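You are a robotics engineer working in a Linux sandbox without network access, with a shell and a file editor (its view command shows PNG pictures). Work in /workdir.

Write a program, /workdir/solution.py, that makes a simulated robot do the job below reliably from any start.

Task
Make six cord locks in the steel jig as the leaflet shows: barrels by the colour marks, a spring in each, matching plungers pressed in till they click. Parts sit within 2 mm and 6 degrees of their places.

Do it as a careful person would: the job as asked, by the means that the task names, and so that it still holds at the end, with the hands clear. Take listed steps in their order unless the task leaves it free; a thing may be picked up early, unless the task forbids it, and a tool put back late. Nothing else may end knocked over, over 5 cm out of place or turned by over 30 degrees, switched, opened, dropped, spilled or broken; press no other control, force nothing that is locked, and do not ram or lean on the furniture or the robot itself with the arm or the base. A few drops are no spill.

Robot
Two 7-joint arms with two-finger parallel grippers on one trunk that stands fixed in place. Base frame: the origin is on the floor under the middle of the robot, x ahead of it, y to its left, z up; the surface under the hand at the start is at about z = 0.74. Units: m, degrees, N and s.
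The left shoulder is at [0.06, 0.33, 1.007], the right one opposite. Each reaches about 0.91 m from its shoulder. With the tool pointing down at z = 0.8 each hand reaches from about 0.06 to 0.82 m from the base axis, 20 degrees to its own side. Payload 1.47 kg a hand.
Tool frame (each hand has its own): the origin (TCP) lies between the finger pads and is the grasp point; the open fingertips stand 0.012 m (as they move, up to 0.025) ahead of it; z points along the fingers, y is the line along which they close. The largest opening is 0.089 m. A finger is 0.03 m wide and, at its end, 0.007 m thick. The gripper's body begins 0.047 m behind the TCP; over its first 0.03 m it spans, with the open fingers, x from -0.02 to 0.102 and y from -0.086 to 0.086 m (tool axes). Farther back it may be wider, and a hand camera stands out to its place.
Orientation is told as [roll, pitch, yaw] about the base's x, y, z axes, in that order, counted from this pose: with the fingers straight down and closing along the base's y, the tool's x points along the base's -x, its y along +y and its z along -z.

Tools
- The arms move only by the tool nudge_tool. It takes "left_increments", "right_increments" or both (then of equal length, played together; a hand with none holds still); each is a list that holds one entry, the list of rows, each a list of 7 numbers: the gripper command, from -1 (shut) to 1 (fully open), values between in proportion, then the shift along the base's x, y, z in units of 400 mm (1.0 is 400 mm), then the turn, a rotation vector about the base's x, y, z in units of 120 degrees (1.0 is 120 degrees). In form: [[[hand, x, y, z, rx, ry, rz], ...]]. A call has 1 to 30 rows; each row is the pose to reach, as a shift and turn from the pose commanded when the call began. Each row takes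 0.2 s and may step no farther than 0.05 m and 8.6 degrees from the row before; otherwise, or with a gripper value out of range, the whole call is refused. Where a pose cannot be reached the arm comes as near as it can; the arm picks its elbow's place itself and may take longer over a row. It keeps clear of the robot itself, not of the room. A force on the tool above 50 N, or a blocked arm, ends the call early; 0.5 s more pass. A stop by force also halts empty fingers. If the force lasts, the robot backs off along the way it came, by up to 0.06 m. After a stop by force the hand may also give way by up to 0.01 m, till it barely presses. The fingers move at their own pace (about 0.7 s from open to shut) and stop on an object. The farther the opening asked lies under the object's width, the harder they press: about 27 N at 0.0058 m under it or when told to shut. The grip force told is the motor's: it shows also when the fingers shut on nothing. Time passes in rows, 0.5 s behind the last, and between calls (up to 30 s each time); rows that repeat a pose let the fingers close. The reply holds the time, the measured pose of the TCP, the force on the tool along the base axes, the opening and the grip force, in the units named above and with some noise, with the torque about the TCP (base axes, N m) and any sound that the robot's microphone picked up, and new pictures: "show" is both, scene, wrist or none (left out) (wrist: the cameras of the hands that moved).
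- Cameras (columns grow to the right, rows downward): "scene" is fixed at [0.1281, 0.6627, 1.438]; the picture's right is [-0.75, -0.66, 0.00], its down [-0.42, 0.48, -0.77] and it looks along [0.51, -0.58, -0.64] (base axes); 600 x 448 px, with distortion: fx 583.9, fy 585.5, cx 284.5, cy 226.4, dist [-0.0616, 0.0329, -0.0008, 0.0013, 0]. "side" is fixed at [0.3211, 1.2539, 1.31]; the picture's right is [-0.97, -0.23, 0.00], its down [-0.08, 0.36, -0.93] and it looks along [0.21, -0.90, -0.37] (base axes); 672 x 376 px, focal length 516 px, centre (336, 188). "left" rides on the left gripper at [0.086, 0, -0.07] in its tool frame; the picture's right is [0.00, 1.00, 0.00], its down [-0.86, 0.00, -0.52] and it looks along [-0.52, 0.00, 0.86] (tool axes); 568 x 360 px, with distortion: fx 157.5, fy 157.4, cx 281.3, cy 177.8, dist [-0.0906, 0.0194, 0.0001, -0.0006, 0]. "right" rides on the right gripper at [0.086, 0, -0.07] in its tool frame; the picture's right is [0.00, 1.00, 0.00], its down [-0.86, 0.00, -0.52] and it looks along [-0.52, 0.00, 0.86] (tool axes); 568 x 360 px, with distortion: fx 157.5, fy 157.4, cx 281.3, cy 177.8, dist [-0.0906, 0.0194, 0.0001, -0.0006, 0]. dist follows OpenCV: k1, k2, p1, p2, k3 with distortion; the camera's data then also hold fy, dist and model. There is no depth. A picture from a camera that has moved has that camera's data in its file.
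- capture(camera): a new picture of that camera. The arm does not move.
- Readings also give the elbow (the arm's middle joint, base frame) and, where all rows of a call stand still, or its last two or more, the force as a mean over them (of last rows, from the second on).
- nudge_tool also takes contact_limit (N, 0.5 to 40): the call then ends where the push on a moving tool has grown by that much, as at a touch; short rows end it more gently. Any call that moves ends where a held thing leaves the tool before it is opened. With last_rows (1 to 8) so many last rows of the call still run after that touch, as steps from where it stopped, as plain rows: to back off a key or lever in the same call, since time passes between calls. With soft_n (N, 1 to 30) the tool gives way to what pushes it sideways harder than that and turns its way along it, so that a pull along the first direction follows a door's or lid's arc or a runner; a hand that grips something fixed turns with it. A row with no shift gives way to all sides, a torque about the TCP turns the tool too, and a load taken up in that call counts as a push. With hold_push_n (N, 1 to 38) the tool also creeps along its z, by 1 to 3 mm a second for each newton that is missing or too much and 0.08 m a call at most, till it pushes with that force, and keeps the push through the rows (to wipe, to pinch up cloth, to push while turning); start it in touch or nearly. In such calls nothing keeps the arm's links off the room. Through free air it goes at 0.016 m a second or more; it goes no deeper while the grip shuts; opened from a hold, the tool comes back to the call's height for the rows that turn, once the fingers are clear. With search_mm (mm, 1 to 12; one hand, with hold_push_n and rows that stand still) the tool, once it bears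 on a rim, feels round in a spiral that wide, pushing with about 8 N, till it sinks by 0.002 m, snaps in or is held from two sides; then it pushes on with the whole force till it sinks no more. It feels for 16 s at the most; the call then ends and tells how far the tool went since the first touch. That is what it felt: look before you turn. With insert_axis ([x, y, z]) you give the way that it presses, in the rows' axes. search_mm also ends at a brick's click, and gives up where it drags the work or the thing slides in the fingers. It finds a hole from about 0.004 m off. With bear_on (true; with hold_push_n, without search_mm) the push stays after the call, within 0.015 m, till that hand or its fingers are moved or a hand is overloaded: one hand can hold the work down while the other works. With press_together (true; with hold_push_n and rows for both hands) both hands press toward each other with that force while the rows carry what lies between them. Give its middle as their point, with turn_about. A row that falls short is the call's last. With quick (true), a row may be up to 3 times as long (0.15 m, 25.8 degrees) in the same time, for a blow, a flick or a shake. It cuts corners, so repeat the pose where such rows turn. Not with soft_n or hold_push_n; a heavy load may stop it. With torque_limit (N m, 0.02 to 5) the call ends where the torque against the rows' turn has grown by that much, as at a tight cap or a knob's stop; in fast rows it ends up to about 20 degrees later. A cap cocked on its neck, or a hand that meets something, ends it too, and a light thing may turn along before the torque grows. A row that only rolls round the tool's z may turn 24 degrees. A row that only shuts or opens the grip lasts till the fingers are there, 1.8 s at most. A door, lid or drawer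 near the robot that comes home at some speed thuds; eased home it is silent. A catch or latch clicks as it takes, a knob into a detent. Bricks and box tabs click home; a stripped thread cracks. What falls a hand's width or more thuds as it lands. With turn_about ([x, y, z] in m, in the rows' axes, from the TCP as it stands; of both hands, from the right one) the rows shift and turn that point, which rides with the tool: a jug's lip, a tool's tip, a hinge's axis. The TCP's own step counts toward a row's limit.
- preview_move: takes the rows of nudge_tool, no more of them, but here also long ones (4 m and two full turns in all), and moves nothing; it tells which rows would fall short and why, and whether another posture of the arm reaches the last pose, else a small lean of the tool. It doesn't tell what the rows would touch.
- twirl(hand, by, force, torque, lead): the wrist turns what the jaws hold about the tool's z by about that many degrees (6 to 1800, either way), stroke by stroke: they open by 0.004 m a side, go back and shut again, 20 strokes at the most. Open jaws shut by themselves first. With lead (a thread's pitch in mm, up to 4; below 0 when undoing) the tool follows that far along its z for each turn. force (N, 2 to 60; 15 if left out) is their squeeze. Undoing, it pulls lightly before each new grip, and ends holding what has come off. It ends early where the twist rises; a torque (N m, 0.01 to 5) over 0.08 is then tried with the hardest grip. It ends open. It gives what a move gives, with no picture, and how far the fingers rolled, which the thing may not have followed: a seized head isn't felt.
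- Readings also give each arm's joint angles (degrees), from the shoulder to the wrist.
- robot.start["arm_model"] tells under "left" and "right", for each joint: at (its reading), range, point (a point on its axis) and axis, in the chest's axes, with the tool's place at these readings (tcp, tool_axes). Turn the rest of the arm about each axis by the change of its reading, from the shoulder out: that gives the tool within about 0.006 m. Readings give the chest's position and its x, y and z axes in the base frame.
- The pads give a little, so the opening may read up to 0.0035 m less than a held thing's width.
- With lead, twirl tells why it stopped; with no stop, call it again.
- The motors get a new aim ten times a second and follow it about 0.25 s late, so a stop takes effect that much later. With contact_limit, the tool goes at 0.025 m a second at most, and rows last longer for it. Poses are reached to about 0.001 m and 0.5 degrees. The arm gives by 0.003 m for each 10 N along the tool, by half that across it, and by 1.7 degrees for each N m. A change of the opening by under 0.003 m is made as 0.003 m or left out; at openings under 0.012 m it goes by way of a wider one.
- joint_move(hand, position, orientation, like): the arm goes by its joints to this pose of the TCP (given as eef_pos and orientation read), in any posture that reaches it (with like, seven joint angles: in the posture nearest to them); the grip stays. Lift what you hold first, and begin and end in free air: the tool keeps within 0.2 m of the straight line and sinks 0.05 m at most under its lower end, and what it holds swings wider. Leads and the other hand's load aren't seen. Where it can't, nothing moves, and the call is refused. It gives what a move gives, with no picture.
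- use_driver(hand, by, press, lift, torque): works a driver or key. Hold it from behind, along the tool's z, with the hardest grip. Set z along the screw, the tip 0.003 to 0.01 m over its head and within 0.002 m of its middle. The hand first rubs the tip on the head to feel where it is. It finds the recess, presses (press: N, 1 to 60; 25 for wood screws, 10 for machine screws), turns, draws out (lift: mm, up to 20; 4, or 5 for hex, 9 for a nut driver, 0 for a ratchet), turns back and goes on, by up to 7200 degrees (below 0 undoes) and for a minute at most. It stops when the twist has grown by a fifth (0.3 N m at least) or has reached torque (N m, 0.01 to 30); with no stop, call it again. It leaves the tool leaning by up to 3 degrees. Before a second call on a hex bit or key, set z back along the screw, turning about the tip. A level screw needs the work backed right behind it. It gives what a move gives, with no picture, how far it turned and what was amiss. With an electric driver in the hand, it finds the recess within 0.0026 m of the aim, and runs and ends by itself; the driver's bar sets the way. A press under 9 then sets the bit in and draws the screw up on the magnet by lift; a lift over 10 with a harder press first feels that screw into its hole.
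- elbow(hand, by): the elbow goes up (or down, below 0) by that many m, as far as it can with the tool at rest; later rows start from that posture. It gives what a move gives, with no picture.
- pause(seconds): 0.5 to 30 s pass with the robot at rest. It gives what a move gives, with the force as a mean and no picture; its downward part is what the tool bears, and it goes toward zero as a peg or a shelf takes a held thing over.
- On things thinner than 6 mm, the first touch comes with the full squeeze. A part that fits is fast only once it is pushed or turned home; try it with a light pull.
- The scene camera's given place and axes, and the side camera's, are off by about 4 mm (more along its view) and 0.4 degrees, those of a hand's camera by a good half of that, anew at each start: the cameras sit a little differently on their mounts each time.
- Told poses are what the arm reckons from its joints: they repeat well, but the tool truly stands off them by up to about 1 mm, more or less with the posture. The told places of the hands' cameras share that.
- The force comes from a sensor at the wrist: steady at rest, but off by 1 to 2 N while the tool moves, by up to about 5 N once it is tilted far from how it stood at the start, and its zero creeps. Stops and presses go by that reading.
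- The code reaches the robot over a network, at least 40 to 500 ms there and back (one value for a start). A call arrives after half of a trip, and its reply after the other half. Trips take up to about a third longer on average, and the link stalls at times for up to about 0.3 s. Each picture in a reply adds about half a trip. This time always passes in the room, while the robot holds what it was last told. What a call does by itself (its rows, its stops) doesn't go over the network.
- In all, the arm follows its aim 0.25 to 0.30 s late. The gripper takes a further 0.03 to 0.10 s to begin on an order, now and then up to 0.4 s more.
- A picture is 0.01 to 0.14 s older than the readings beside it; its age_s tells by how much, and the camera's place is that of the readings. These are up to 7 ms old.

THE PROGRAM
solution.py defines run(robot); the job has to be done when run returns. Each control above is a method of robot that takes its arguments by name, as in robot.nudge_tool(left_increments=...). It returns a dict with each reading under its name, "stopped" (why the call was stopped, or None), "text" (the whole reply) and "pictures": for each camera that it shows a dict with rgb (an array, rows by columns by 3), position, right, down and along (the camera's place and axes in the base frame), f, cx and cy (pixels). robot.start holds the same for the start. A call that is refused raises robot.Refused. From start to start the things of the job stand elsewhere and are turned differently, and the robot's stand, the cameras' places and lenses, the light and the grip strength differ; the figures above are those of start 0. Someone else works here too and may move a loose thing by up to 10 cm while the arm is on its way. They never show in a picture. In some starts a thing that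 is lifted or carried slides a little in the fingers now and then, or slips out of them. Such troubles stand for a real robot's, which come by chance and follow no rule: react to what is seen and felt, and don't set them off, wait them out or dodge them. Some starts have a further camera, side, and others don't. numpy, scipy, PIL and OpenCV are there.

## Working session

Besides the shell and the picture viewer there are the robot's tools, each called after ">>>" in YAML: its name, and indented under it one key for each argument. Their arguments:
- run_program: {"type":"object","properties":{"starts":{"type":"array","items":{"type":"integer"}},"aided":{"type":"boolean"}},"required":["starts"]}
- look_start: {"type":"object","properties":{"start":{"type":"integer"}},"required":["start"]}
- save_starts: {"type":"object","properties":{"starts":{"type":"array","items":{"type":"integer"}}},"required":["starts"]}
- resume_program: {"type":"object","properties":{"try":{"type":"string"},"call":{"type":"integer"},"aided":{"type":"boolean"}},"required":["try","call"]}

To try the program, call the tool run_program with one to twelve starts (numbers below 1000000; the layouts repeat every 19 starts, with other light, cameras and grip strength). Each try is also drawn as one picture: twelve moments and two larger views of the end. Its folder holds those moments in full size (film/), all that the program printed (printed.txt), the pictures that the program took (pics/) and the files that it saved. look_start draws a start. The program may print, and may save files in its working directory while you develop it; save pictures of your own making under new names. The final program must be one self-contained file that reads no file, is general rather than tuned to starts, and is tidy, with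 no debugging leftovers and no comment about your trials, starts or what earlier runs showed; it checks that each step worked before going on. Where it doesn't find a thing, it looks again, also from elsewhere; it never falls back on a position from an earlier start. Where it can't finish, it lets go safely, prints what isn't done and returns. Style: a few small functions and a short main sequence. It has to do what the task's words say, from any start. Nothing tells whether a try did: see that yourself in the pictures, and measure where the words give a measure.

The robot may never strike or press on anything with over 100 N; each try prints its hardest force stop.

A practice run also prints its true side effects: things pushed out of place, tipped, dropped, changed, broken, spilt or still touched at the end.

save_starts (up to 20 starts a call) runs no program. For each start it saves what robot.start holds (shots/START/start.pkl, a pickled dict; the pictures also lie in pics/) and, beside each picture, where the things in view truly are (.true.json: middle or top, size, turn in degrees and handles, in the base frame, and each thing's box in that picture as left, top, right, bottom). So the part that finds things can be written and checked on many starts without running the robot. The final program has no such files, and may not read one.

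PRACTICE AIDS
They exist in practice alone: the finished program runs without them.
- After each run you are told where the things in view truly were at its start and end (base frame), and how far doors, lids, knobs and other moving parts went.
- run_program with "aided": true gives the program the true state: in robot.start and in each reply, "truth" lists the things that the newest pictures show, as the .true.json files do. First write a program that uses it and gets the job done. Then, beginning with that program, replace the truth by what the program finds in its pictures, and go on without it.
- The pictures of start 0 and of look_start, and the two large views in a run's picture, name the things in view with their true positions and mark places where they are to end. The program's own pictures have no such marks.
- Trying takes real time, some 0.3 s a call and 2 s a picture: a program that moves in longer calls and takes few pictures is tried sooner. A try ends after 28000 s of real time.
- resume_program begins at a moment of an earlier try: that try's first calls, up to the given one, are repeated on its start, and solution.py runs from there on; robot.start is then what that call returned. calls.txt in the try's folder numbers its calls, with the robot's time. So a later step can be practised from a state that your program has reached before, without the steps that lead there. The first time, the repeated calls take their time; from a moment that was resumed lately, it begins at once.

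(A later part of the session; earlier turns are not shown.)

>>> run_program:
  starts: [212,213,214,215,216,217,218,220,224,225,226,227]
  aided: true

```text
start 212: the program ran to its end; ended at 2101 s after 1163 calls; force stops 0; side effects: none; picture: runs/046_start212/film.png
truly, at the start (base frame, m): steel lock jig middle [0.561, 0.261, 0.75], turned -5.0 degrees; red flat barrel middle [0.562, 0.386, 0.755], turned -84.0 degrees; large lock spring middle [0.601, 0.148, 0.749], turned -58.0 degrees; blue flat barrel middle [0.613, 0.537, 0.755], turned 25.0 degrees; large lock spring middle [0.489, 0.071, 0.749], turned 70.0 degrees; yellow flat barrel middle [0.498, 0.38, 0.755], turned 67.0 degrees; large lock spring middle [0.348, -0.021, 0.749], turned -156.0 degrees; blue flat barrel middle [0.624, 0.346, 0.755], turned -23.0 degrees; large lock spring middle [0.391, 0.04, 0.749], turned 41.0 degrees; yellow flat barrel middle [0.623, 0.39, 0.755], turned -129.0 degrees; large lock spring middle [0.553, -0.197, 0.756], turned 111.0 degrees; red flat barrel middle [0.578, 0.334, 0.755], turned 10.0 degrees; large lock spring middle [0.357, -0.144, 0.749], turned -34.0 degrees; red flat plunger middle [0.652, -0.149, 0.761], turned -89.0 degrees; blue flat plunger middle [0.606, -0.092, 0.761], turned -89.0 degrees; yellow flat plunger middle [0.653, -0.207, 0.761], turned -89.0 degrees
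truly, at the end (base frame, m): steel lock jig middle [0.561, 0.261, 0.75], turned -5.0 degrees; red flat barrel middle [0.671, 0.258, 0.765], turned -5.0 degrees; blue flat barrel middle [0.496, 0.273, 0.765], turned -5.0 degrees; large lock spring middle [0.453, 0.275, 0.761], turned 7.0 degrees; yellow flat barrel middle [0.627, 0.262, 0.765], turned 175.0 degrees; large lock spring middle [0.583, 0.265, 0.761], turned 154.0 degrees; blue flat barrel middle [0.583, 0.265, 0.765], turned -5.0 degrees; large lock spring middle [0.496, 0.273, 0.761], turned -20.0 degrees; yellow flat barrel middle [0.54, 0.269, 0.765], turned 175.0 degrees; red flat barrel middle [0.452, 0.276, 0.765], turned -5.0 degrees; large lock spring middle [0.67, 0.258, 0.761], turned -75.0 degrees; red flat plunger middle [0.452, 0.276, 0.785], turned -5.0 degrees; blue flat plunger middle [0.496, 0.273, 0.785], turned -5.0 degrees; yellow flat plunger middle [0.627, 0.262, 0.785], turned -4.0 degrees; blue flat plunger middle [0.583, 0.265, 0.785], turned -4.0 degrees; yellow flat plunger middle [0.54, 0.269, 0.785], turned -5.0 degrees
[1163] 6 of 6 cord locks are made.
[1163] calls 1163 real s 2123 moves 1263 pics 206

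start 213: the program ran to its end; ended at 1652 s after 913 calls; force stops 0; side effects: none; picture: runs/046_start213/film.png
truly, at the start (base frame, m): steel lock jig middle [0.641, 0.059, 0.75], turned -19.0 degrees; red flat barrel middle [0.441, 0.272, 0.755], turned 161.0 degrees; large lock spring middle [0.428, -0.013, 0.749], turned 12.0 degrees; blue flat barrel middle [0.682, 0.463, 0.755], turned -102.0 degrees; large lock spring middle [0.506, -0.094, 0.749], turned 143.0 degrees; yellow flat barrel middle [0.682, 0.397, 0.755], turned 143.0 degrees; large lock spring middle [0.517, -0.13, 0.749], turned -56.0 degrees; blue flat barrel middle [0.608, 0.22, 0.755], turned 122.0 degrees; large lock spring middle [0.618, -0.17, 0.756], turned 60.0 degrees; yellow flat barrel middle [0.735, 0.437, 0.755], turned 22.0 degrees; large lock spring middle [0.658, -0.287, 0.749], turned 163.0 degrees; red flat barrel middle [0.742, 0.334, 0.755], turned -164.0 degrees; large lock spring middle [0.519, -0.241, 0.749], turned -100.0 degrees; red flat plunger middle [0.787, -0.169, 0.748], turned 89.0 degrees; blue flat plunger middle [0.672, -0.097, 0.761], turned -90.0 degrees; yellow flat plunger middle [0.875, -0.277, 0.748], turned -129.0 degrees
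truly, at the end (base frame, m): steel lock jig middle [0.641, 0.059, 0.75], turned -19.0 degrees; red flat barrel middle [0.539, 0.1, 0.765], turned -19.0 degrees; large lock spring middle [0.581, 0.086, 0.761], turned -59.0 degrees; blue flat barrel middle [0.664, 0.057, 0.765], turned -19.0 degrees; yellow flat barrel middle [0.622, 0.071, 0.765], turned -19.0 degrees; blue flat barrel middle [0.581, 0.086, 0.765], turned 161.0 degrees; yellow flat barrel middle [0.705, 0.043, 0.765], turned -19.0 degrees; red flat barrel middle [0.747, 0.029, 0.765], turned 161.0 degrees; red flat plunger middle [0.747, 0.029, 0.785], turned -19.0 degrees; blue flat plunger middle [0.581, 0.086, 0.785], turned -18.0 degrees; yellow flat plunger middle [0.705, 0.043, 0.785], turned -20.0 degrees; blue flat plunger middle [0.664, 0.057, 0.785], turned -19.0 degrees; yellow flat plunger middle [0.622, 0.071, 0.785], turned 161.0 degrees; red flat plunger middle [0.539, 0.1, 0.785], turned 161.0 degrees; orange back stop middle [0.595, -0.545, 0.746], turned -10.0 degrees; silver stripper plate middle [0.63, -0.418, 0.758], turned -87.0 degrees
[913] 6 of 6 cord locks are made.
[913] calls 913 real s 1735 moves 1041 pics 156

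start 214: the program ran to its end; ended at 1386 s after 831 calls; force stops 0; side effects: none; picture: runs/046_start214/film.png
truly, at the start (base frame, m): steel lock jig middle [0.568, 0.143, 0.75], turned 174.0 degrees; red flat barrel middle [0.393, 0.188, 0.755], turned 124.0 degrees; large lock spring middle [0.39, 0.05, 0.749], turned 86.0 degrees; blue flat barrel middle [0.616, 0.387, 0.755], turned 143.0 degrees; large lock spring middle [0.518, -0.058, 0.756], turned -40.0 degrees; yellow flat barrel middle [0.43, 0.273, 0.755], turned 112.0 degrees; large lock spring middle [0.518, -0.089, 0.756], turned 10.0 degrees; blue flat barrel middle [0.659, 0.325, 0.755], turned -5.0 degrees; large lock spring middle [0.518, -0.12, 0.756], turned 60.0 degrees; yellow flat barrel middle [0.485, 0.482, 0.755], turned -126.0 degrees; large lock spring middle [0.378, -0.201, 0.749], turned 122.0 degrees; red flat barrel middle [0.667, 0.236, 0.755], turned -112.0 degrees; large lock spring middle [0.324, -0.119, 0.749], turned -118.0 degrees; red flat plunger middle [0.665, -0.23, 0.748], turned 132.0 degrees; blue flat plunger middle [0.572, -0.047, 0.761], turned -90.0 degrees; yellow flat plunger middle [0.723, -0.135, 0.748], turned -69.0 degrees
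truly, at the end (base frame, m): steel lock jig middle [0.568, 0.143, 0.75], turned 174.0 degrees; red flat barrel middle [0.458, 0.148, 0.765], turned -6.0 degrees; blue flat barrel middle [0.546, 0.139, 0.765], turned 174.0 degrees; yellow flat barrel middle [0.59, 0.135, 0.765], turned -6.0 degrees; blue flat barrel middle [0.633, 0.13, 0.765], turned -6.0 degrees; yellow flat barrel middle [0.502, 0.144, 0.765], turned 174.0 degrees; red flat barrel middle [0.677, 0.126, 0.765], turned 174.0 degrees; red flat plunger middle [0.458, 0.148, 0.785], turned -6.0 degrees; blue flat plunger middle [0.633, 0.13, 0.785], turned -6.0 degrees; yellow flat plunger middle [0.502, 0.144, 0.785], turned -6.0 degrees; blue flat plunger middle [0.546, 0.139, 0.785], turned -6.0 degrees; yellow flat plunger middle [0.59, 0.135, 0.785], turned -6.0 degrees; red flat plunger middle [0.677, 0.126, 0.785], turned -5.0 degrees; orange back stop middle [0.495, -0.495, 0.746], turned -10.0 degrees; silver stripper plate middle [0.53, -0.368, 0.758], turned -87.0 degrees; purple pack middle [0.513, 0.62, 0.75], turned 1.0 degrees
[831] 6 of 6 cord locks are made.
[831] calls 831 real s 1506 moves 896 pics 144

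start 215: the program ran to its end; ended at 1607 s after 854 calls; force stops 0; side effects: none; picture: runs/046_start215/film.png
truly, at the start (base frame, m): steel lock jig middle [0.605, 0.12, 0.75], turned -90.0 degrees; red flat barrel middle [0.533, 0.154, 0.755], turned 174.0 degrees; large lock spring middle [0.481, 0.002, 0.749], turned -121.0 degrees; blue flat barrel middle [0.6, 0.368, 0.755], turned -69.0 degrees; large lock spring middle [0.443, 0.009, 0.749], turned -4.0 degrees; yellow flat barrel middle [0.386, 0.338, 0.755], turned 137.0 degrees; large lock spring middle [0.568, -0.139, 0.756], turned 10.0 degrees; blue flat barrel middle [0.762, 0.335, 0.755], turned -38.0 degrees; large lock spring middle [0.407, -0.114, 0.749], turned 81.0 degrees; yellow flat barrel middle [0.653, 0.423, 0.755], turned -140.0 degrees; large lock spring middle [0.578, -0.28, 0.749], turned -104.0 degrees; red flat barrel middle [0.537, 0.333, 0.755], turned -171.0 degrees; large lock spring middle [0.501, -0.306, 0.749], turned 40.0 degrees; red flat plunger middle [0.668, -0.155, 0.761], turned -90.0 degrees; blue flat plunger middle [0.622, -0.097, 0.761], turned -90.0 degrees; yellow flat plunger middle [0.788, -0.295, 0.748], turned -121.0 degrees
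truly, at the end (base frame, m): steel lock jig middle [0.605, 0.12, 0.75], turned -90.0 degrees; red flat barrel middle [0.611, 0.23, 0.765], turned -90.0 degrees; large lock spring middle [0.612, 0.23, 0.761], turned -75.0 degrees; blue flat barrel middle [0.611, 0.186, 0.765], turned -90.0 degrees; large lock spring middle [0.612, 0.186, 0.761], turned 88.0 degrees; yellow flat barrel middle [0.611, 0.054, 0.765], turned 90.0 degrees; large lock spring middle [0.611, 0.142, 0.761], turned 36.0 degrees; blue flat barrel middle [0.611, 0.098, 0.765], turned -90.0 degrees; large lock spring middle [0.611, 0.097, 0.761], turned 144.0 degrees; yellow flat barrel middle [0.611, 0.142, 0.765], turned 90.0 degrees; large lock spring middle [0.611, 0.009, 0.761], turned -105.0 degrees; red flat barrel middle [0.611, 0.01, 0.765], turned 90.0 degrees; large lock spring middle [0.611, 0.054, 0.761], turned 45.0 degrees; red flat plunger middle [0.611, 0.01, 0.785], turned 90.0 degrees; blue flat plunger middle [0.611, 0.186, 0.785], turned -90.0 degrees; yellow flat plunger middle [0.611, 0.142, 0.785], turned -90.0 degrees
[854] 6 of 6 cord locks are made.
[854] calls 854 real s 1624 moves 982 pics 165

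start 216: the program ran to its end; ended at 1625 s after 888 calls; force stops 0; side effects: none; picture: runs/046_start216/film.png
truly, at the start (base frame, m): steel lock jig middle [0.679, 0.085, 0.75], turned -46.0 degrees; red flat barrel middle [0.605, 0.288, 0.755], turned -50.0 degrees; large lock spring middle [0.431, 0.027, 0.749], turned -56.0 degrees; blue flat barrel middle [0.789, 0.37, 0.755], turned -147.0 degrees; large lock spring middle [0.443, -0.034, 0.749], turned -3.0 degrees; yellow flat barrel middle [0.583, 0.42, 0.755], turned -9.0 degrees; large lock spring middle [0.538, -0.157, 0.749], turned 99.0 degrees; blue flat barrel middle [0.611, 0.238, 0.755], turned -67.0 degrees; large lock spring middle [0.549, -0.111, 0.749], turned 149.0 degrees; yellow flat barrel middle [0.668, 0.349, 0.755], turned 2.0 degrees; large lock spring middle [0.458, -0.2, 0.749], turned -111.0 degrees; red flat barrel middle [0.533, 0.25, 0.755], turned -77.0 degrees; large lock spring middle [0.51, -0.158, 0.749], turned -110.0 degrees; red flat plunger middle [0.718, -0.155, 0.761], turned -90.0 degrees; blue flat plunger middle [0.672, -0.097, 0.761], turned -90.0 degrees; yellow flat plunger middle [0.718, -0.213, 0.761], turned -90.0 degrees
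truly, at the end (base frame, m): steel lock jig middle [0.679, 0.085, 0.75], turned -46.0 degrees; red flat barrel middle [0.608, 0.169, 0.765], turned -46.0 degrees; large lock spring middle [0.608, 0.168, 0.761], turned -151.0 degrees; blue flat barrel middle [0.699, 0.073, 0.765], turned 134.0 degrees; large lock spring middle [0.637, 0.136, 0.761], turned 89.0 degrees; yellow flat barrel middle [0.668, 0.106, 0.765], turned -46.0 degrees; blue flat barrel middle [0.637, 0.137, 0.765], turned -46.0 degrees; large lock spring middle [0.699, 0.074, 0.761], turned -59.0 degrees; yellow flat barrel middle [0.729, 0.042, 0.765], turned 134.0 degrees; red flat barrel middle [0.759, 0.01, 0.765], turned -46.0 degrees; red flat plunger middle [0.759, 0.01, 0.785], turned -46.0 degrees; blue flat plunger middle [0.637, 0.137, 0.785], turned -46.0 degrees; yellow flat plunger middle [0.729, 0.042, 0.785], turned -46.0 degrees; blue flat plunger middle [0.699, 0.073, 0.785], turned -46.0 degrees; yellow flat plunger middle [0.668, 0.106, 0.785], turned -46.0 degrees; red flat plunger middle [0.608, 0.169, 0.785], turned -46.0 degrees
[888] 6 of 6 cord locks are made.
[888] calls 888 real s 1743 moves 1012 pics 159

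start 217: the program ran to its end; ended at 1851 s after 950 calls; force stops 0; side effects: none; picture: runs/046_start217/film.png
truly, at the start (base frame, m): steel lock jig middle [0.555, 0.17, 0.75], turned -90.0 degrees; red flat barrel middle [0.485, 0.298, 0.755], turned -110.0 degrees; large lock spring middle [0.436, 0.068, 0.749], turned 94.0 degrees; blue flat barrel middle [0.658, 0.433, 0.755], turned 174.0 degrees; large lock spring middle [0.518, -0.058, 0.756], turned -40.0 degrees; yellow flat barrel middle [0.589, 0.54, 0.755], turned 177.0 degrees; large lock spring middle [0.469, -0.073, 0.749], turned -40.0 degrees; blue flat barrel middle [0.778, 0.343, 0.755], turned -138.0 degrees; large lock spring middle [0.518, -0.12, 0.756], turned 60.0 degrees; yellow flat barrel middle [0.686, 0.487, 0.755], turned 77.0 degrees; large lock spring middle [0.401, -0.059, 0.749], turned -140.0 degrees; red flat barrel middle [0.635, 0.336, 0.755], turned 180.0 degrees; large lock spring middle [0.462, -0.107, 0.749], turned -76.0 degrees; red flat plunger middle [0.665, -0.053, 0.748], turned 26.0 degrees; blue flat plunger middle [0.572, -0.047, 0.761], turned -90.0 degrees; yellow flat plunger middle [0.733, -0.2, 0.748], turned -48.0 degrees
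truly, at the end (base frame, m): steel lock jig middle [0.555, 0.17, 0.75], turned -90.0 degrees; red flat barrel middle [0.561, 0.28, 0.765], turned -90.0 degrees; blue flat barrel middle [0.561, 0.236, 0.765], turned 90.0 degrees; yellow flat barrel middle [0.561, 0.104, 0.765], turned 90.0 degrees; blue flat barrel middle [0.561, 0.148, 0.765], turned 90.0 degrees; yellow flat barrel middle [0.561, 0.192, 0.765], turned -90.0 degrees; large lock spring middle [0.562, 0.104, 0.761], turned 172.0 degrees; red flat barrel middle [0.561, 0.06, 0.765], turned -90.0 degrees; red flat plunger middle [0.561, 0.06, 0.785], turned -90.0 degrees; blue flat plunger middle [0.561, 0.236, 0.785], turned -90.0 degrees; yellow flat plunger middle [0.561, 0.104, 0.785], turned -90.0 degrees; blue flat plunger middle [0.561, 0.148, 0.785], turned -90.0 degrees; yellow flat plunger middle [0.561, 0.192, 0.785], turned -90.0 degrees; red flat plunger middle [0.561, 0.28, 0.785], turned -91.0 degrees; orange back stop middle [0.495, -0.495, 0.746], turned -10.0 degrees; silver stripper plate middle [0.53, -0.368, 0.758], turned -87.0 degrees
[950] 6 of 6 cord locks are made.
[950] calls 950 real s 1779 moves 1091 pics 187

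start 218: the program ran to its end; ended at 1759 s after 1014 calls; force stops 0; side effects: none; picture: runs/046_start218/film.png
truly, at the start (base frame, m): steel lock jig middle [0.694, 0.153, 0.75], turned -110.0 degrees; red flat barrel middle [0.561, 0.334, 0.755], turned -54.0 degrees; large lock spring middle [0.513, 0.041, 0.749], turned 0.0 degrees; blue flat barrel middle [0.676, 0.488, 0.755], turned -32.0 degrees; large lock spring middle [0.576, 0.008, 0.749], turned -166.0 degrees; yellow flat barrel middle [0.531, 0.395, 0.755], turned 9.0 degrees; large lock spring middle [0.543, -0.07, 0.749], turned 10.0 degrees; blue flat barrel middle [0.671, 0.443, 0.755], turned -114.0 degrees; large lock spring middle [0.647, -0.134, 0.756], turned 66.0 degrees; yellow flat barrel middle [0.784, 0.385, 0.755], turned 161.0 degrees; large lock spring middle [0.514, -0.15, 0.749], turned -105.0 degrees; red flat barrel middle [0.632, 0.337, 0.755], turned 20.0 degrees; large lock spring middle [0.586, -0.166, 0.749], turned 139.0 degrees; red flat plunger middle [0.744, -0.107, 0.761], turned -84.0 degrees; blue flat plunger middle [0.692, -0.055, 0.761], turned -84.0 degrees; yellow flat plunger middle [0.751, -0.165, 0.761], turned -84.0 degrees
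truly, at the end (base frame, m): steel lock jig middle [0.694, 0.153, 0.75], turned -110.0 degrees; red flat barrel middle [0.663, 0.048, 0.765], turned -110.0 degrees; large lock spring middle [0.692, 0.131, 0.761], turned -170.0 degrees; blue flat barrel middle [0.692, 0.131, 0.765], turned 70.0 degrees; large lock spring middle [0.738, 0.255, 0.761], turned -155.0 degrees; yellow flat barrel middle [0.678, 0.089, 0.765], turned -110.0 degrees; large lock spring middle [0.722, 0.214, 0.761], turned 28.0 degrees; blue flat barrel middle [0.722, 0.214, 0.765], turned -110.0 degrees; yellow flat barrel middle [0.707, 0.172, 0.765], turned -110.0 degrees; large lock spring middle [0.707, 0.171, 0.761], turned -81.0 degrees; red flat barrel middle [0.737, 0.255, 0.765], turned 70.0 degrees; red flat plunger middle [0.737, 0.255, 0.785], turned -107.0 degrees; blue flat plunger middle [0.722, 0.214, 0.785], turned 70.0 degrees; yellow flat plunger middle [0.678, 0.089, 0.785], turned -109.0 degrees; blue flat plunger middle [0.692, 0.131, 0.785], turned -110.0 degrees; yellow flat plunger middle [0.707, 0.172, 0.785], turned -109.0 degrees
[1014] 6 of 6 cord locks are made.
[1014] calls 1014 real s 1851 moves 1083 pics 180

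start 220: the program ran to its end; ended at 1424 s after 710 calls; force stops 0; side effects: none; picture: runs/046_start220/film.png
truly, at the start (base frame, m): steel lock jig middle [0.551, 0.088, 0.75], turned 173.0 degrees; red flat barrel middle [0.53, 0.271, 0.755], turned 109.0 degrees; large lock spring middle [0.467, -0.006, 0.749], turned -111.0 degrees; blue flat barrel middle [0.487, 0.326, 0.755], turned 168.0 degrees; large lock spring middle [0.353, 0.022, 0.749], turned 69.0 degrees; yellow flat barrel middle [0.556, 0.442, 0.755], turned -101.0 degrees; large lock spring middle [0.565, -0.144, 0.756], turned 25.0 degrees; blue flat barrel middle [0.699, 0.302, 0.755], turned 23.0 degrees; large lock spring middle [0.395, -0.071, 0.749], turned 28.0 degrees; yellow flat barrel middle [0.674, 0.43, 0.755], turned 118.0 degrees; large lock spring middle [0.401, -0.128, 0.749], turned 155.0 degrees; red flat barrel middle [0.447, 0.269, 0.755], turned 45.0 degrees; large lock spring middle [0.484, -0.242, 0.749], turned 176.0 degrees; red flat plunger middle [0.666, -0.134, 0.761], turned -75.0 degrees; blue flat plunger middle [0.606, -0.089, 0.761], turned -75.0 degrees; yellow flat plunger middle [0.681, -0.19, 0.761], turned -75.0 degrees
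truly, at the end (base frame, m): steel lock jig middle [0.551, 0.088, 0.75], turned 173.0 degrees; red flat barrel middle [0.66, 0.068, 0.765], turned 173.0 degrees; large lock spring middle [0.659, 0.069, 0.761], turned -179.0 degrees; blue flat barrel middle [0.616, 0.073, 0.765], turned -7.0 degrees; large lock spring middle [0.441, 0.096, 0.761], turned 107.0 degrees; yellow flat barrel middle [0.572, 0.079, 0.765], turned 173.0 degrees; large lock spring middle [0.572, 0.079, 0.761], turned 100.0 degrees; blue flat barrel middle [0.529, 0.085, 0.765], turned -7.0 degrees; large lock spring middle [0.616, 0.074, 0.761], turned 67.0 degrees; yellow flat barrel middle [0.485, 0.09, 0.765], turned 173.0 degrees; large lock spring middle [0.529, 0.084, 0.761], turned -139.0 degrees; red flat barrel middle [0.442, 0.096, 0.765], turned 173.0 degrees; large lock spring middle [0.486, 0.091, 0.761], turned -108.0 degrees; red flat plunger middle [0.66, 0.068, 0.785], turned 173.0 degrees; blue flat plunger middle [0.616, 0.073, 0.785], turned -7.0 degrees; yellow flat plunger middle [0.485, 0.09, 0.785], turned -8.0 degrees
[710] 6 of 6 cord locks are made.
[710] calls 710 real s 1462 moves 853 pics 157

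start 224: the program ran to its end; ended at 2188 s after 1168 calls; force stops 0; side effects: none; picture: runs/046_start224/film.png
truly, at the start (base frame, m): steel lock jig middle [0.481, 0.124, 0.75], turned 154.0 degrees; red flat barrel middle [0.44, 0.399, 0.755], turned -140.0 degrees; large lock spring middle [0.396, 0.001, 0.749], turned -14.0 degrees; blue flat barrel middle [0.508, 0.503, 0.755], turned 51.0 degrees; large lock spring middle [0.446, 0.001, 0.749], turned 70.0 degrees; yellow flat barrel middle [0.334, 0.339, 0.755], turned -8.0 degrees; large lock spring middle [0.379, -0.034, 0.749], turned 154.0 degrees; blue flat barrel middle [0.494, 0.338, 0.755], turned -128.0 degrees; large lock spring middle [0.518, -0.12, 0.756], turned 60.0 degrees; yellow flat barrel middle [0.745, 0.442, 0.755], turned -137.0 degrees; large lock spring middle [0.34, -0.104, 0.749], turned -72.0 degrees; red flat barrel middle [0.614, 0.335, 0.755], turned -67.0 degrees; large lock spring middle [0.518, -0.182, 0.756], turned 160.0 degrees; red flat plunger middle [0.656, -0.127, 0.748], turned 174.0 degrees; blue flat plunger middle [0.535, 0.016, 0.748], turned 143.0 degrees; yellow flat plunger middle [0.618, -0.163, 0.761], turned -90.0 degrees
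truly, at the end (base frame, m): steel lock jig middle [0.481, 0.124, 0.75], turned 154.0 degrees; red flat barrel middle [0.38, 0.168, 0.765], turned -26.0 degrees; blue flat barrel middle [0.538, 0.09, 0.765], turned -26.0 degrees; large lock spring middle [0.577, 0.071, 0.761], turned 76.0 degrees; yellow flat barrel middle [0.419, 0.147, 0.765], turned -26.0 degrees; large lock spring middle [0.538, 0.09, 0.761], turned 169.0 degrees; blue flat barrel middle [0.459, 0.128, 0.765], turned -26.0 degrees; yellow flat barrel middle [0.498, 0.109, 0.765], turned 154.0 degrees; large lock spring middle [0.459, 0.128, 0.761], turned -43.0 degrees; red flat barrel middle [0.578, 0.07, 0.765], turned -26.0 degrees; red flat plunger middle [0.38, 0.168, 0.785], turned -26.0 degrees; blue flat plunger middle [0.459, 0.128, 0.785], turned -26.0 degrees; yellow flat plunger middle [0.419, 0.147, 0.785], turned -26.0 degrees; blue flat plunger middle [0.538, 0.09, 0.785], turned 154.0 degrees; yellow flat plunger middle [0.498, 0.109, 0.785], turned -27.0 degrees; red flat plunger middle [0.578, 0.07, 0.785], turned -26.0 degrees
[1168] 6 of 6 cord locks are made.
[1168] calls 1168 real s 2086 moves 1312 pics 192

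start 225: the program ran to its end; ended at 1402 s after 798 calls; force stops 0; side effects: none; picture: runs/046_start225/film.png
truly, at the start (base frame, m): steel lock jig middle [0.629, 0.088, 0.75], turned 120.0 degrees; red flat barrel middle [0.455, 0.181, 0.755], turned 39.0 degrees; blue flat barrel middle [0.597, 0.34, 0.755], turned -155.0 degrees; large lock spring middle [0.415, 0.049, 0.749], turned -64.0 degrees; yellow flat barrel middle [0.504, 0.25, 0.755], turned -97.0 degrees; large lock spring middle [0.545, -0.224, 0.749], turned 138.0 degrees; blue flat barrel middle [0.778, 0.331, 0.755], turned 169.0 degrees; large lock spring middle [0.419, -0.193, 0.749], turned 18.0 degrees; yellow flat barrel middle [0.612, 0.255, 0.755], turned 180.0 degrees; red flat barrel middle [0.56, 0.281, 0.755], turned 103.0 degrees; red flat plunger middle [0.748, -0.176, 0.761], turned -91.0 degrees; blue flat plunger middle [0.703, -0.118, 0.761], turned -91.0 degrees; yellow flat plunger middle [0.747, -0.234, 0.761], turned -91.0 degrees; blue flat plunger middle [0.701, -0.234, 0.761], turned -91.0 degrees; yellow flat plunger middle [0.702, -0.176, 0.761], turned -91.0 degrees; red flat plunger middle [0.749, -0.118, 0.761], turned -91.0 degrees
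truly, at the end (base frame, m): steel lock jig middle [0.629, 0.088, 0.75], turned 120.0 degrees; red flat barrel middle [0.679, -0.01, 0.765], turned -60.0 degrees; blue flat barrel middle [0.657, 0.028, 0.765], turned 120.0 degrees; large lock spring middle [0.679, -0.01, 0.761], turned 25.0 degrees; yellow flat barrel middle [0.591, 0.142, 0.765], turned 120.0 degrees; blue flat barrel middle [0.613, 0.104, 0.765], turned 120.0 degrees; yellow flat barrel middle [0.635, 0.066, 0.765], turned 120.0 degrees; red flat barrel middle [0.569, 0.18, 0.765], turned 120.0 degrees; red flat plunger middle [0.569, 0.18, 0.785], turned -60.0 degrees; blue flat plunger middle [0.657, 0.028, 0.785], turned -60.0 degrees; yellow flat plunger middle [0.591, 0.142, 0.785], turned -60.0 degrees; blue flat plunger middle [0.613, 0.104, 0.785], turned -60.0 degrees; yellow flat plunger middle [0.635, 0.066, 0.785], turned -60.0 degrees; red flat plunger middle [0.679, -0.01, 0.785], turned -60.0 degrees; purple pack middle [0.613, 0.52, 0.75], turned 1.0 degrees; silver stripper plate middle [0.63, -0.468, 0.758], turned -87.0 degrees
truly, parts that move: brown flat box right front ear turns from 90 (shut) to 0 (open) degrees: -0 at the start, -0 to -0 on the way, -0 at the end
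[798] 6 of 6 cord locks are made.
[798] calls 798 real s 1472 moves 893 pics 145

start 226: the program ran to its end; ended at 1732 s after 841 calls; force stops 0; side effects: none; picture: runs/046_start226/film.png
truly, at the start (base frame, m): steel lock jig middle [0.624, 0.048, 0.75], turned 34.0 degrees; red flat barrel middle [0.527, 0.21, 0.755], turned 93.0 degrees; large lock spring middle [0.453, -0.019, 0.749], turned -149.0 degrees; blue flat barrel middle [0.685, 0.408, 0.755], turned -80.0 degrees; large lock spring middle [0.605, -0.077, 0.749], turned 156.0 degrees; yellow flat barrel middle [0.622, 0.413, 0.755], turned 47.0 degrees; large lock spring middle [0.568, -0.189, 0.756], turned 10.0 degrees; blue flat barrel middle [0.741, 0.229, 0.755], turned 120.0 degrees; large lock spring middle [0.45, -0.082, 0.749], turned 165.0 degrees; yellow flat barrel middle [0.684, 0.234, 0.755], turned 93.0 degrees; large lock spring middle [0.568, -0.251, 0.756], turned 110.0 degrees; red flat barrel middle [0.572, 0.363, 0.755], turned 20.0 degrees; large lock spring middle [0.541, -0.319, 0.745], turned 174.0 degrees; red flat plunger middle [0.707, -0.23, 0.748], turned 9.0 degrees; blue flat plunger middle [0.622, -0.147, 0.761], turned -90.0 degrees; yellow flat plunger middle [0.662, -0.351, 0.748], turned -147.0 degrees
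truly, at the end (base frame, m): steel lock jig middle [0.624, 0.048, 0.75], turned 34.0 degrees; red flat barrel middle [0.529, -0.008, 0.765], turned 33.0 degrees; large lock spring middle [0.53, -0.008, 0.761], turned -168.0 degrees; blue flat barrel middle [0.64, 0.065, 0.765], turned -147.0 degrees; yellow flat barrel middle [0.676, 0.09, 0.765], turned 34.0 degrees; blue flat barrel middle [0.566, 0.017, 0.765], turned -146.0 degrees; large lock spring middle [0.639, 0.065, 0.761], turned -82.0 degrees; yellow flat barrel middle [0.602, 0.042, 0.765], turned 34.0 degrees; red flat barrel middle [0.713, 0.114, 0.765], turned 34.0 degrees; red flat plunger middle [0.529, -0.008, 0.785], turned 34.0 degrees; blue flat plunger middle [0.566, 0.017, 0.785], turned -146.0 degrees; yellow flat plunger middle [0.676, 0.09, 0.785], turned 34.0 degrees; blue flat plunger middle [0.64, 0.065, 0.785], turned -146.0 degrees; yellow flat plunger middle [0.602, 0.042, 0.785], turned -147.0 degrees; red flat plunger middle [0.713, 0.114, 0.785], turned 34.0 degrees; purple pack middle [0.563, 0.52, 0.75], turned 1.0 degrees
[841] 6 of 6 cord locks are made.
[841] calls 841 real s 1664 moves 1056 pics 176

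start 227: the program ran to its end; ended at 1533 s after 770 calls; force stops 0; side effects: none; picture: runs/046_start227/film.png
truly, at the start (base frame, m): steel lock jig middle [0.602, 0.312, 0.75], turned 163.0 degrees; red flat barrel middle [0.583, 0.443, 0.755], turned 14.0 degrees; large lock spring middle [0.554, 0.152, 0.756], turned -91.0 degrees; blue flat barrel middle [0.722, 0.482, 0.755], turned -117.0 degrees; large lock spring middle [0.554, 0.121, 0.756], turned -41.0 degrees; yellow flat barrel middle [0.545, 0.528, 0.755], turned -81.0 degrees; large lock spring middle [0.553, 0.09, 0.756], turned 9.0 degrees; blue flat barrel middle [0.676, 0.473, 0.755], turned -159.0 degrees; large lock spring middle [0.552, 0.059, 0.756], turned 59.0 degrees; yellow flat barrel middle [0.628, 0.632, 0.755], turned -30.0 degrees; large lock spring middle [0.552, 0.028, 0.756], turned 109.0 degrees; red flat barrel middle [0.503, 0.466, 0.755], turned 63.0 degrees; large lock spring middle [0.409, -0.045, 0.749], turned -10.0 degrees; red flat plunger middle [0.834, 0.043, 0.748], turned -63.0 degrees; blue flat plunger middle [0.608, 0.131, 0.761], turned -91.0 degrees; yellow flat plunger middle [0.804, -0.081, 0.748], turned -121.0 degrees
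truly, at the end (base frame, m): steel lock jig middle [0.602, 0.312, 0.75], turned 163.0 degrees; red flat barrel middle [0.706, 0.275, 0.765], turned -17.0 degrees; blue flat barrel middle [0.58, 0.313, 0.765], turned 163.0 degrees; yellow flat barrel middle [0.622, 0.3, 0.765], turned 163.0 degrees; blue flat barrel middle [0.664, 0.288, 0.765], turned 163.0 degrees; yellow flat barrel middle [0.537, 0.326, 0.765], turned -17.0 degrees; red flat barrel middle [0.495, 0.338, 0.765], turned 163.0 degrees; red flat plunger middle [0.495, 0.338, 0.785], turned -16.0 degrees; blue flat plunger middle [0.664, 0.288, 0.785], turned -16.0 degrees; yellow flat plunger middle [0.537, 0.326, 0.785], turned -17.0 degrees; blue flat plunger middle [0.58, 0.313, 0.785], turned 163.0 degrees; yellow flat plunger middle [0.622, 0.3, 0.785], turned -17.0 degrees; red flat plunger middle [0.706, 0.275, 0.785], turned 163.0 degrees; orange back stop middle [0.545, -0.395, 0.746], turned -10.0 degrees; press tool base middle [0.615, -0.538, 0.801], turned -90.0 degrees; silver stripper plate middle [0.58, -0.268, 0.758], turned -87.0 degrees
[770] 6 of 6 cord locks are made.
[770] calls 770 real s 1579 moves 963 pics 155
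```

```bash
cd /workdir; cat runs/046*/log.txt | grep -E "Trouble" | sed -E 's/^\[[0-9]+\] Trouble: //; s/[0-9.-]+//g' | cut -c1-70 | sort | uniq -c | sort -rn; grep -cE "line_up" runs/046*/log.txt | cut -d: -f2 | paste -s; cat tmp/last6.py; python3 tmp/last6.py 046_start212 046_start215 046_start218 046_start220
```

```text
     37 DROP spring near [, , , , ]
     29 DROP barrel near [, , , , ]
      6 the move was stopped: stopped in row  (left hand): the held thing left
      6 DROP plunger near [, , , , ]
      4 the move was stopped: stopped in row  (right hand): the held thing lef
      4 the barrel isn't where it seemed to be
      2 the spring has jammed in pocket 
      2 the plunger stops  mm short of its seat
      2 the hand fell short of its aim
      1 the spring isn't where it seemed to be
      1 the spring has slipped out of the fingers
      1 no spring is in sight that a hand can bring to the jig
13	12	12	12	12	13	13	12	13	12	12	12
import sys,glob,re,cv2,numpy as np
rows=[]
for r in sys.argv[1:]:
    r='runs/'+r
    p=sorted(glob.glob(r+'/pics/*_left.png')+glob.glob(r+'/pics/*_right.png'),key=lambda s:int(s.split('/')[-1].split('_')[0]))
    t=[cv2.resize(cv2.imread(q)[0:170,200:370],None,fx=1.4,fy=1.4,interpolation=cv2.INTER_CUBIC) for q in p[-6:]]
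    cv2.putText(t[0],r.split('start')[1],(5,20),0,0.7,(255,255,255),2)
    rows.append(np.hstack(t))
cv2.imwrite('tmp/a.png',np.vstack(rows))
```

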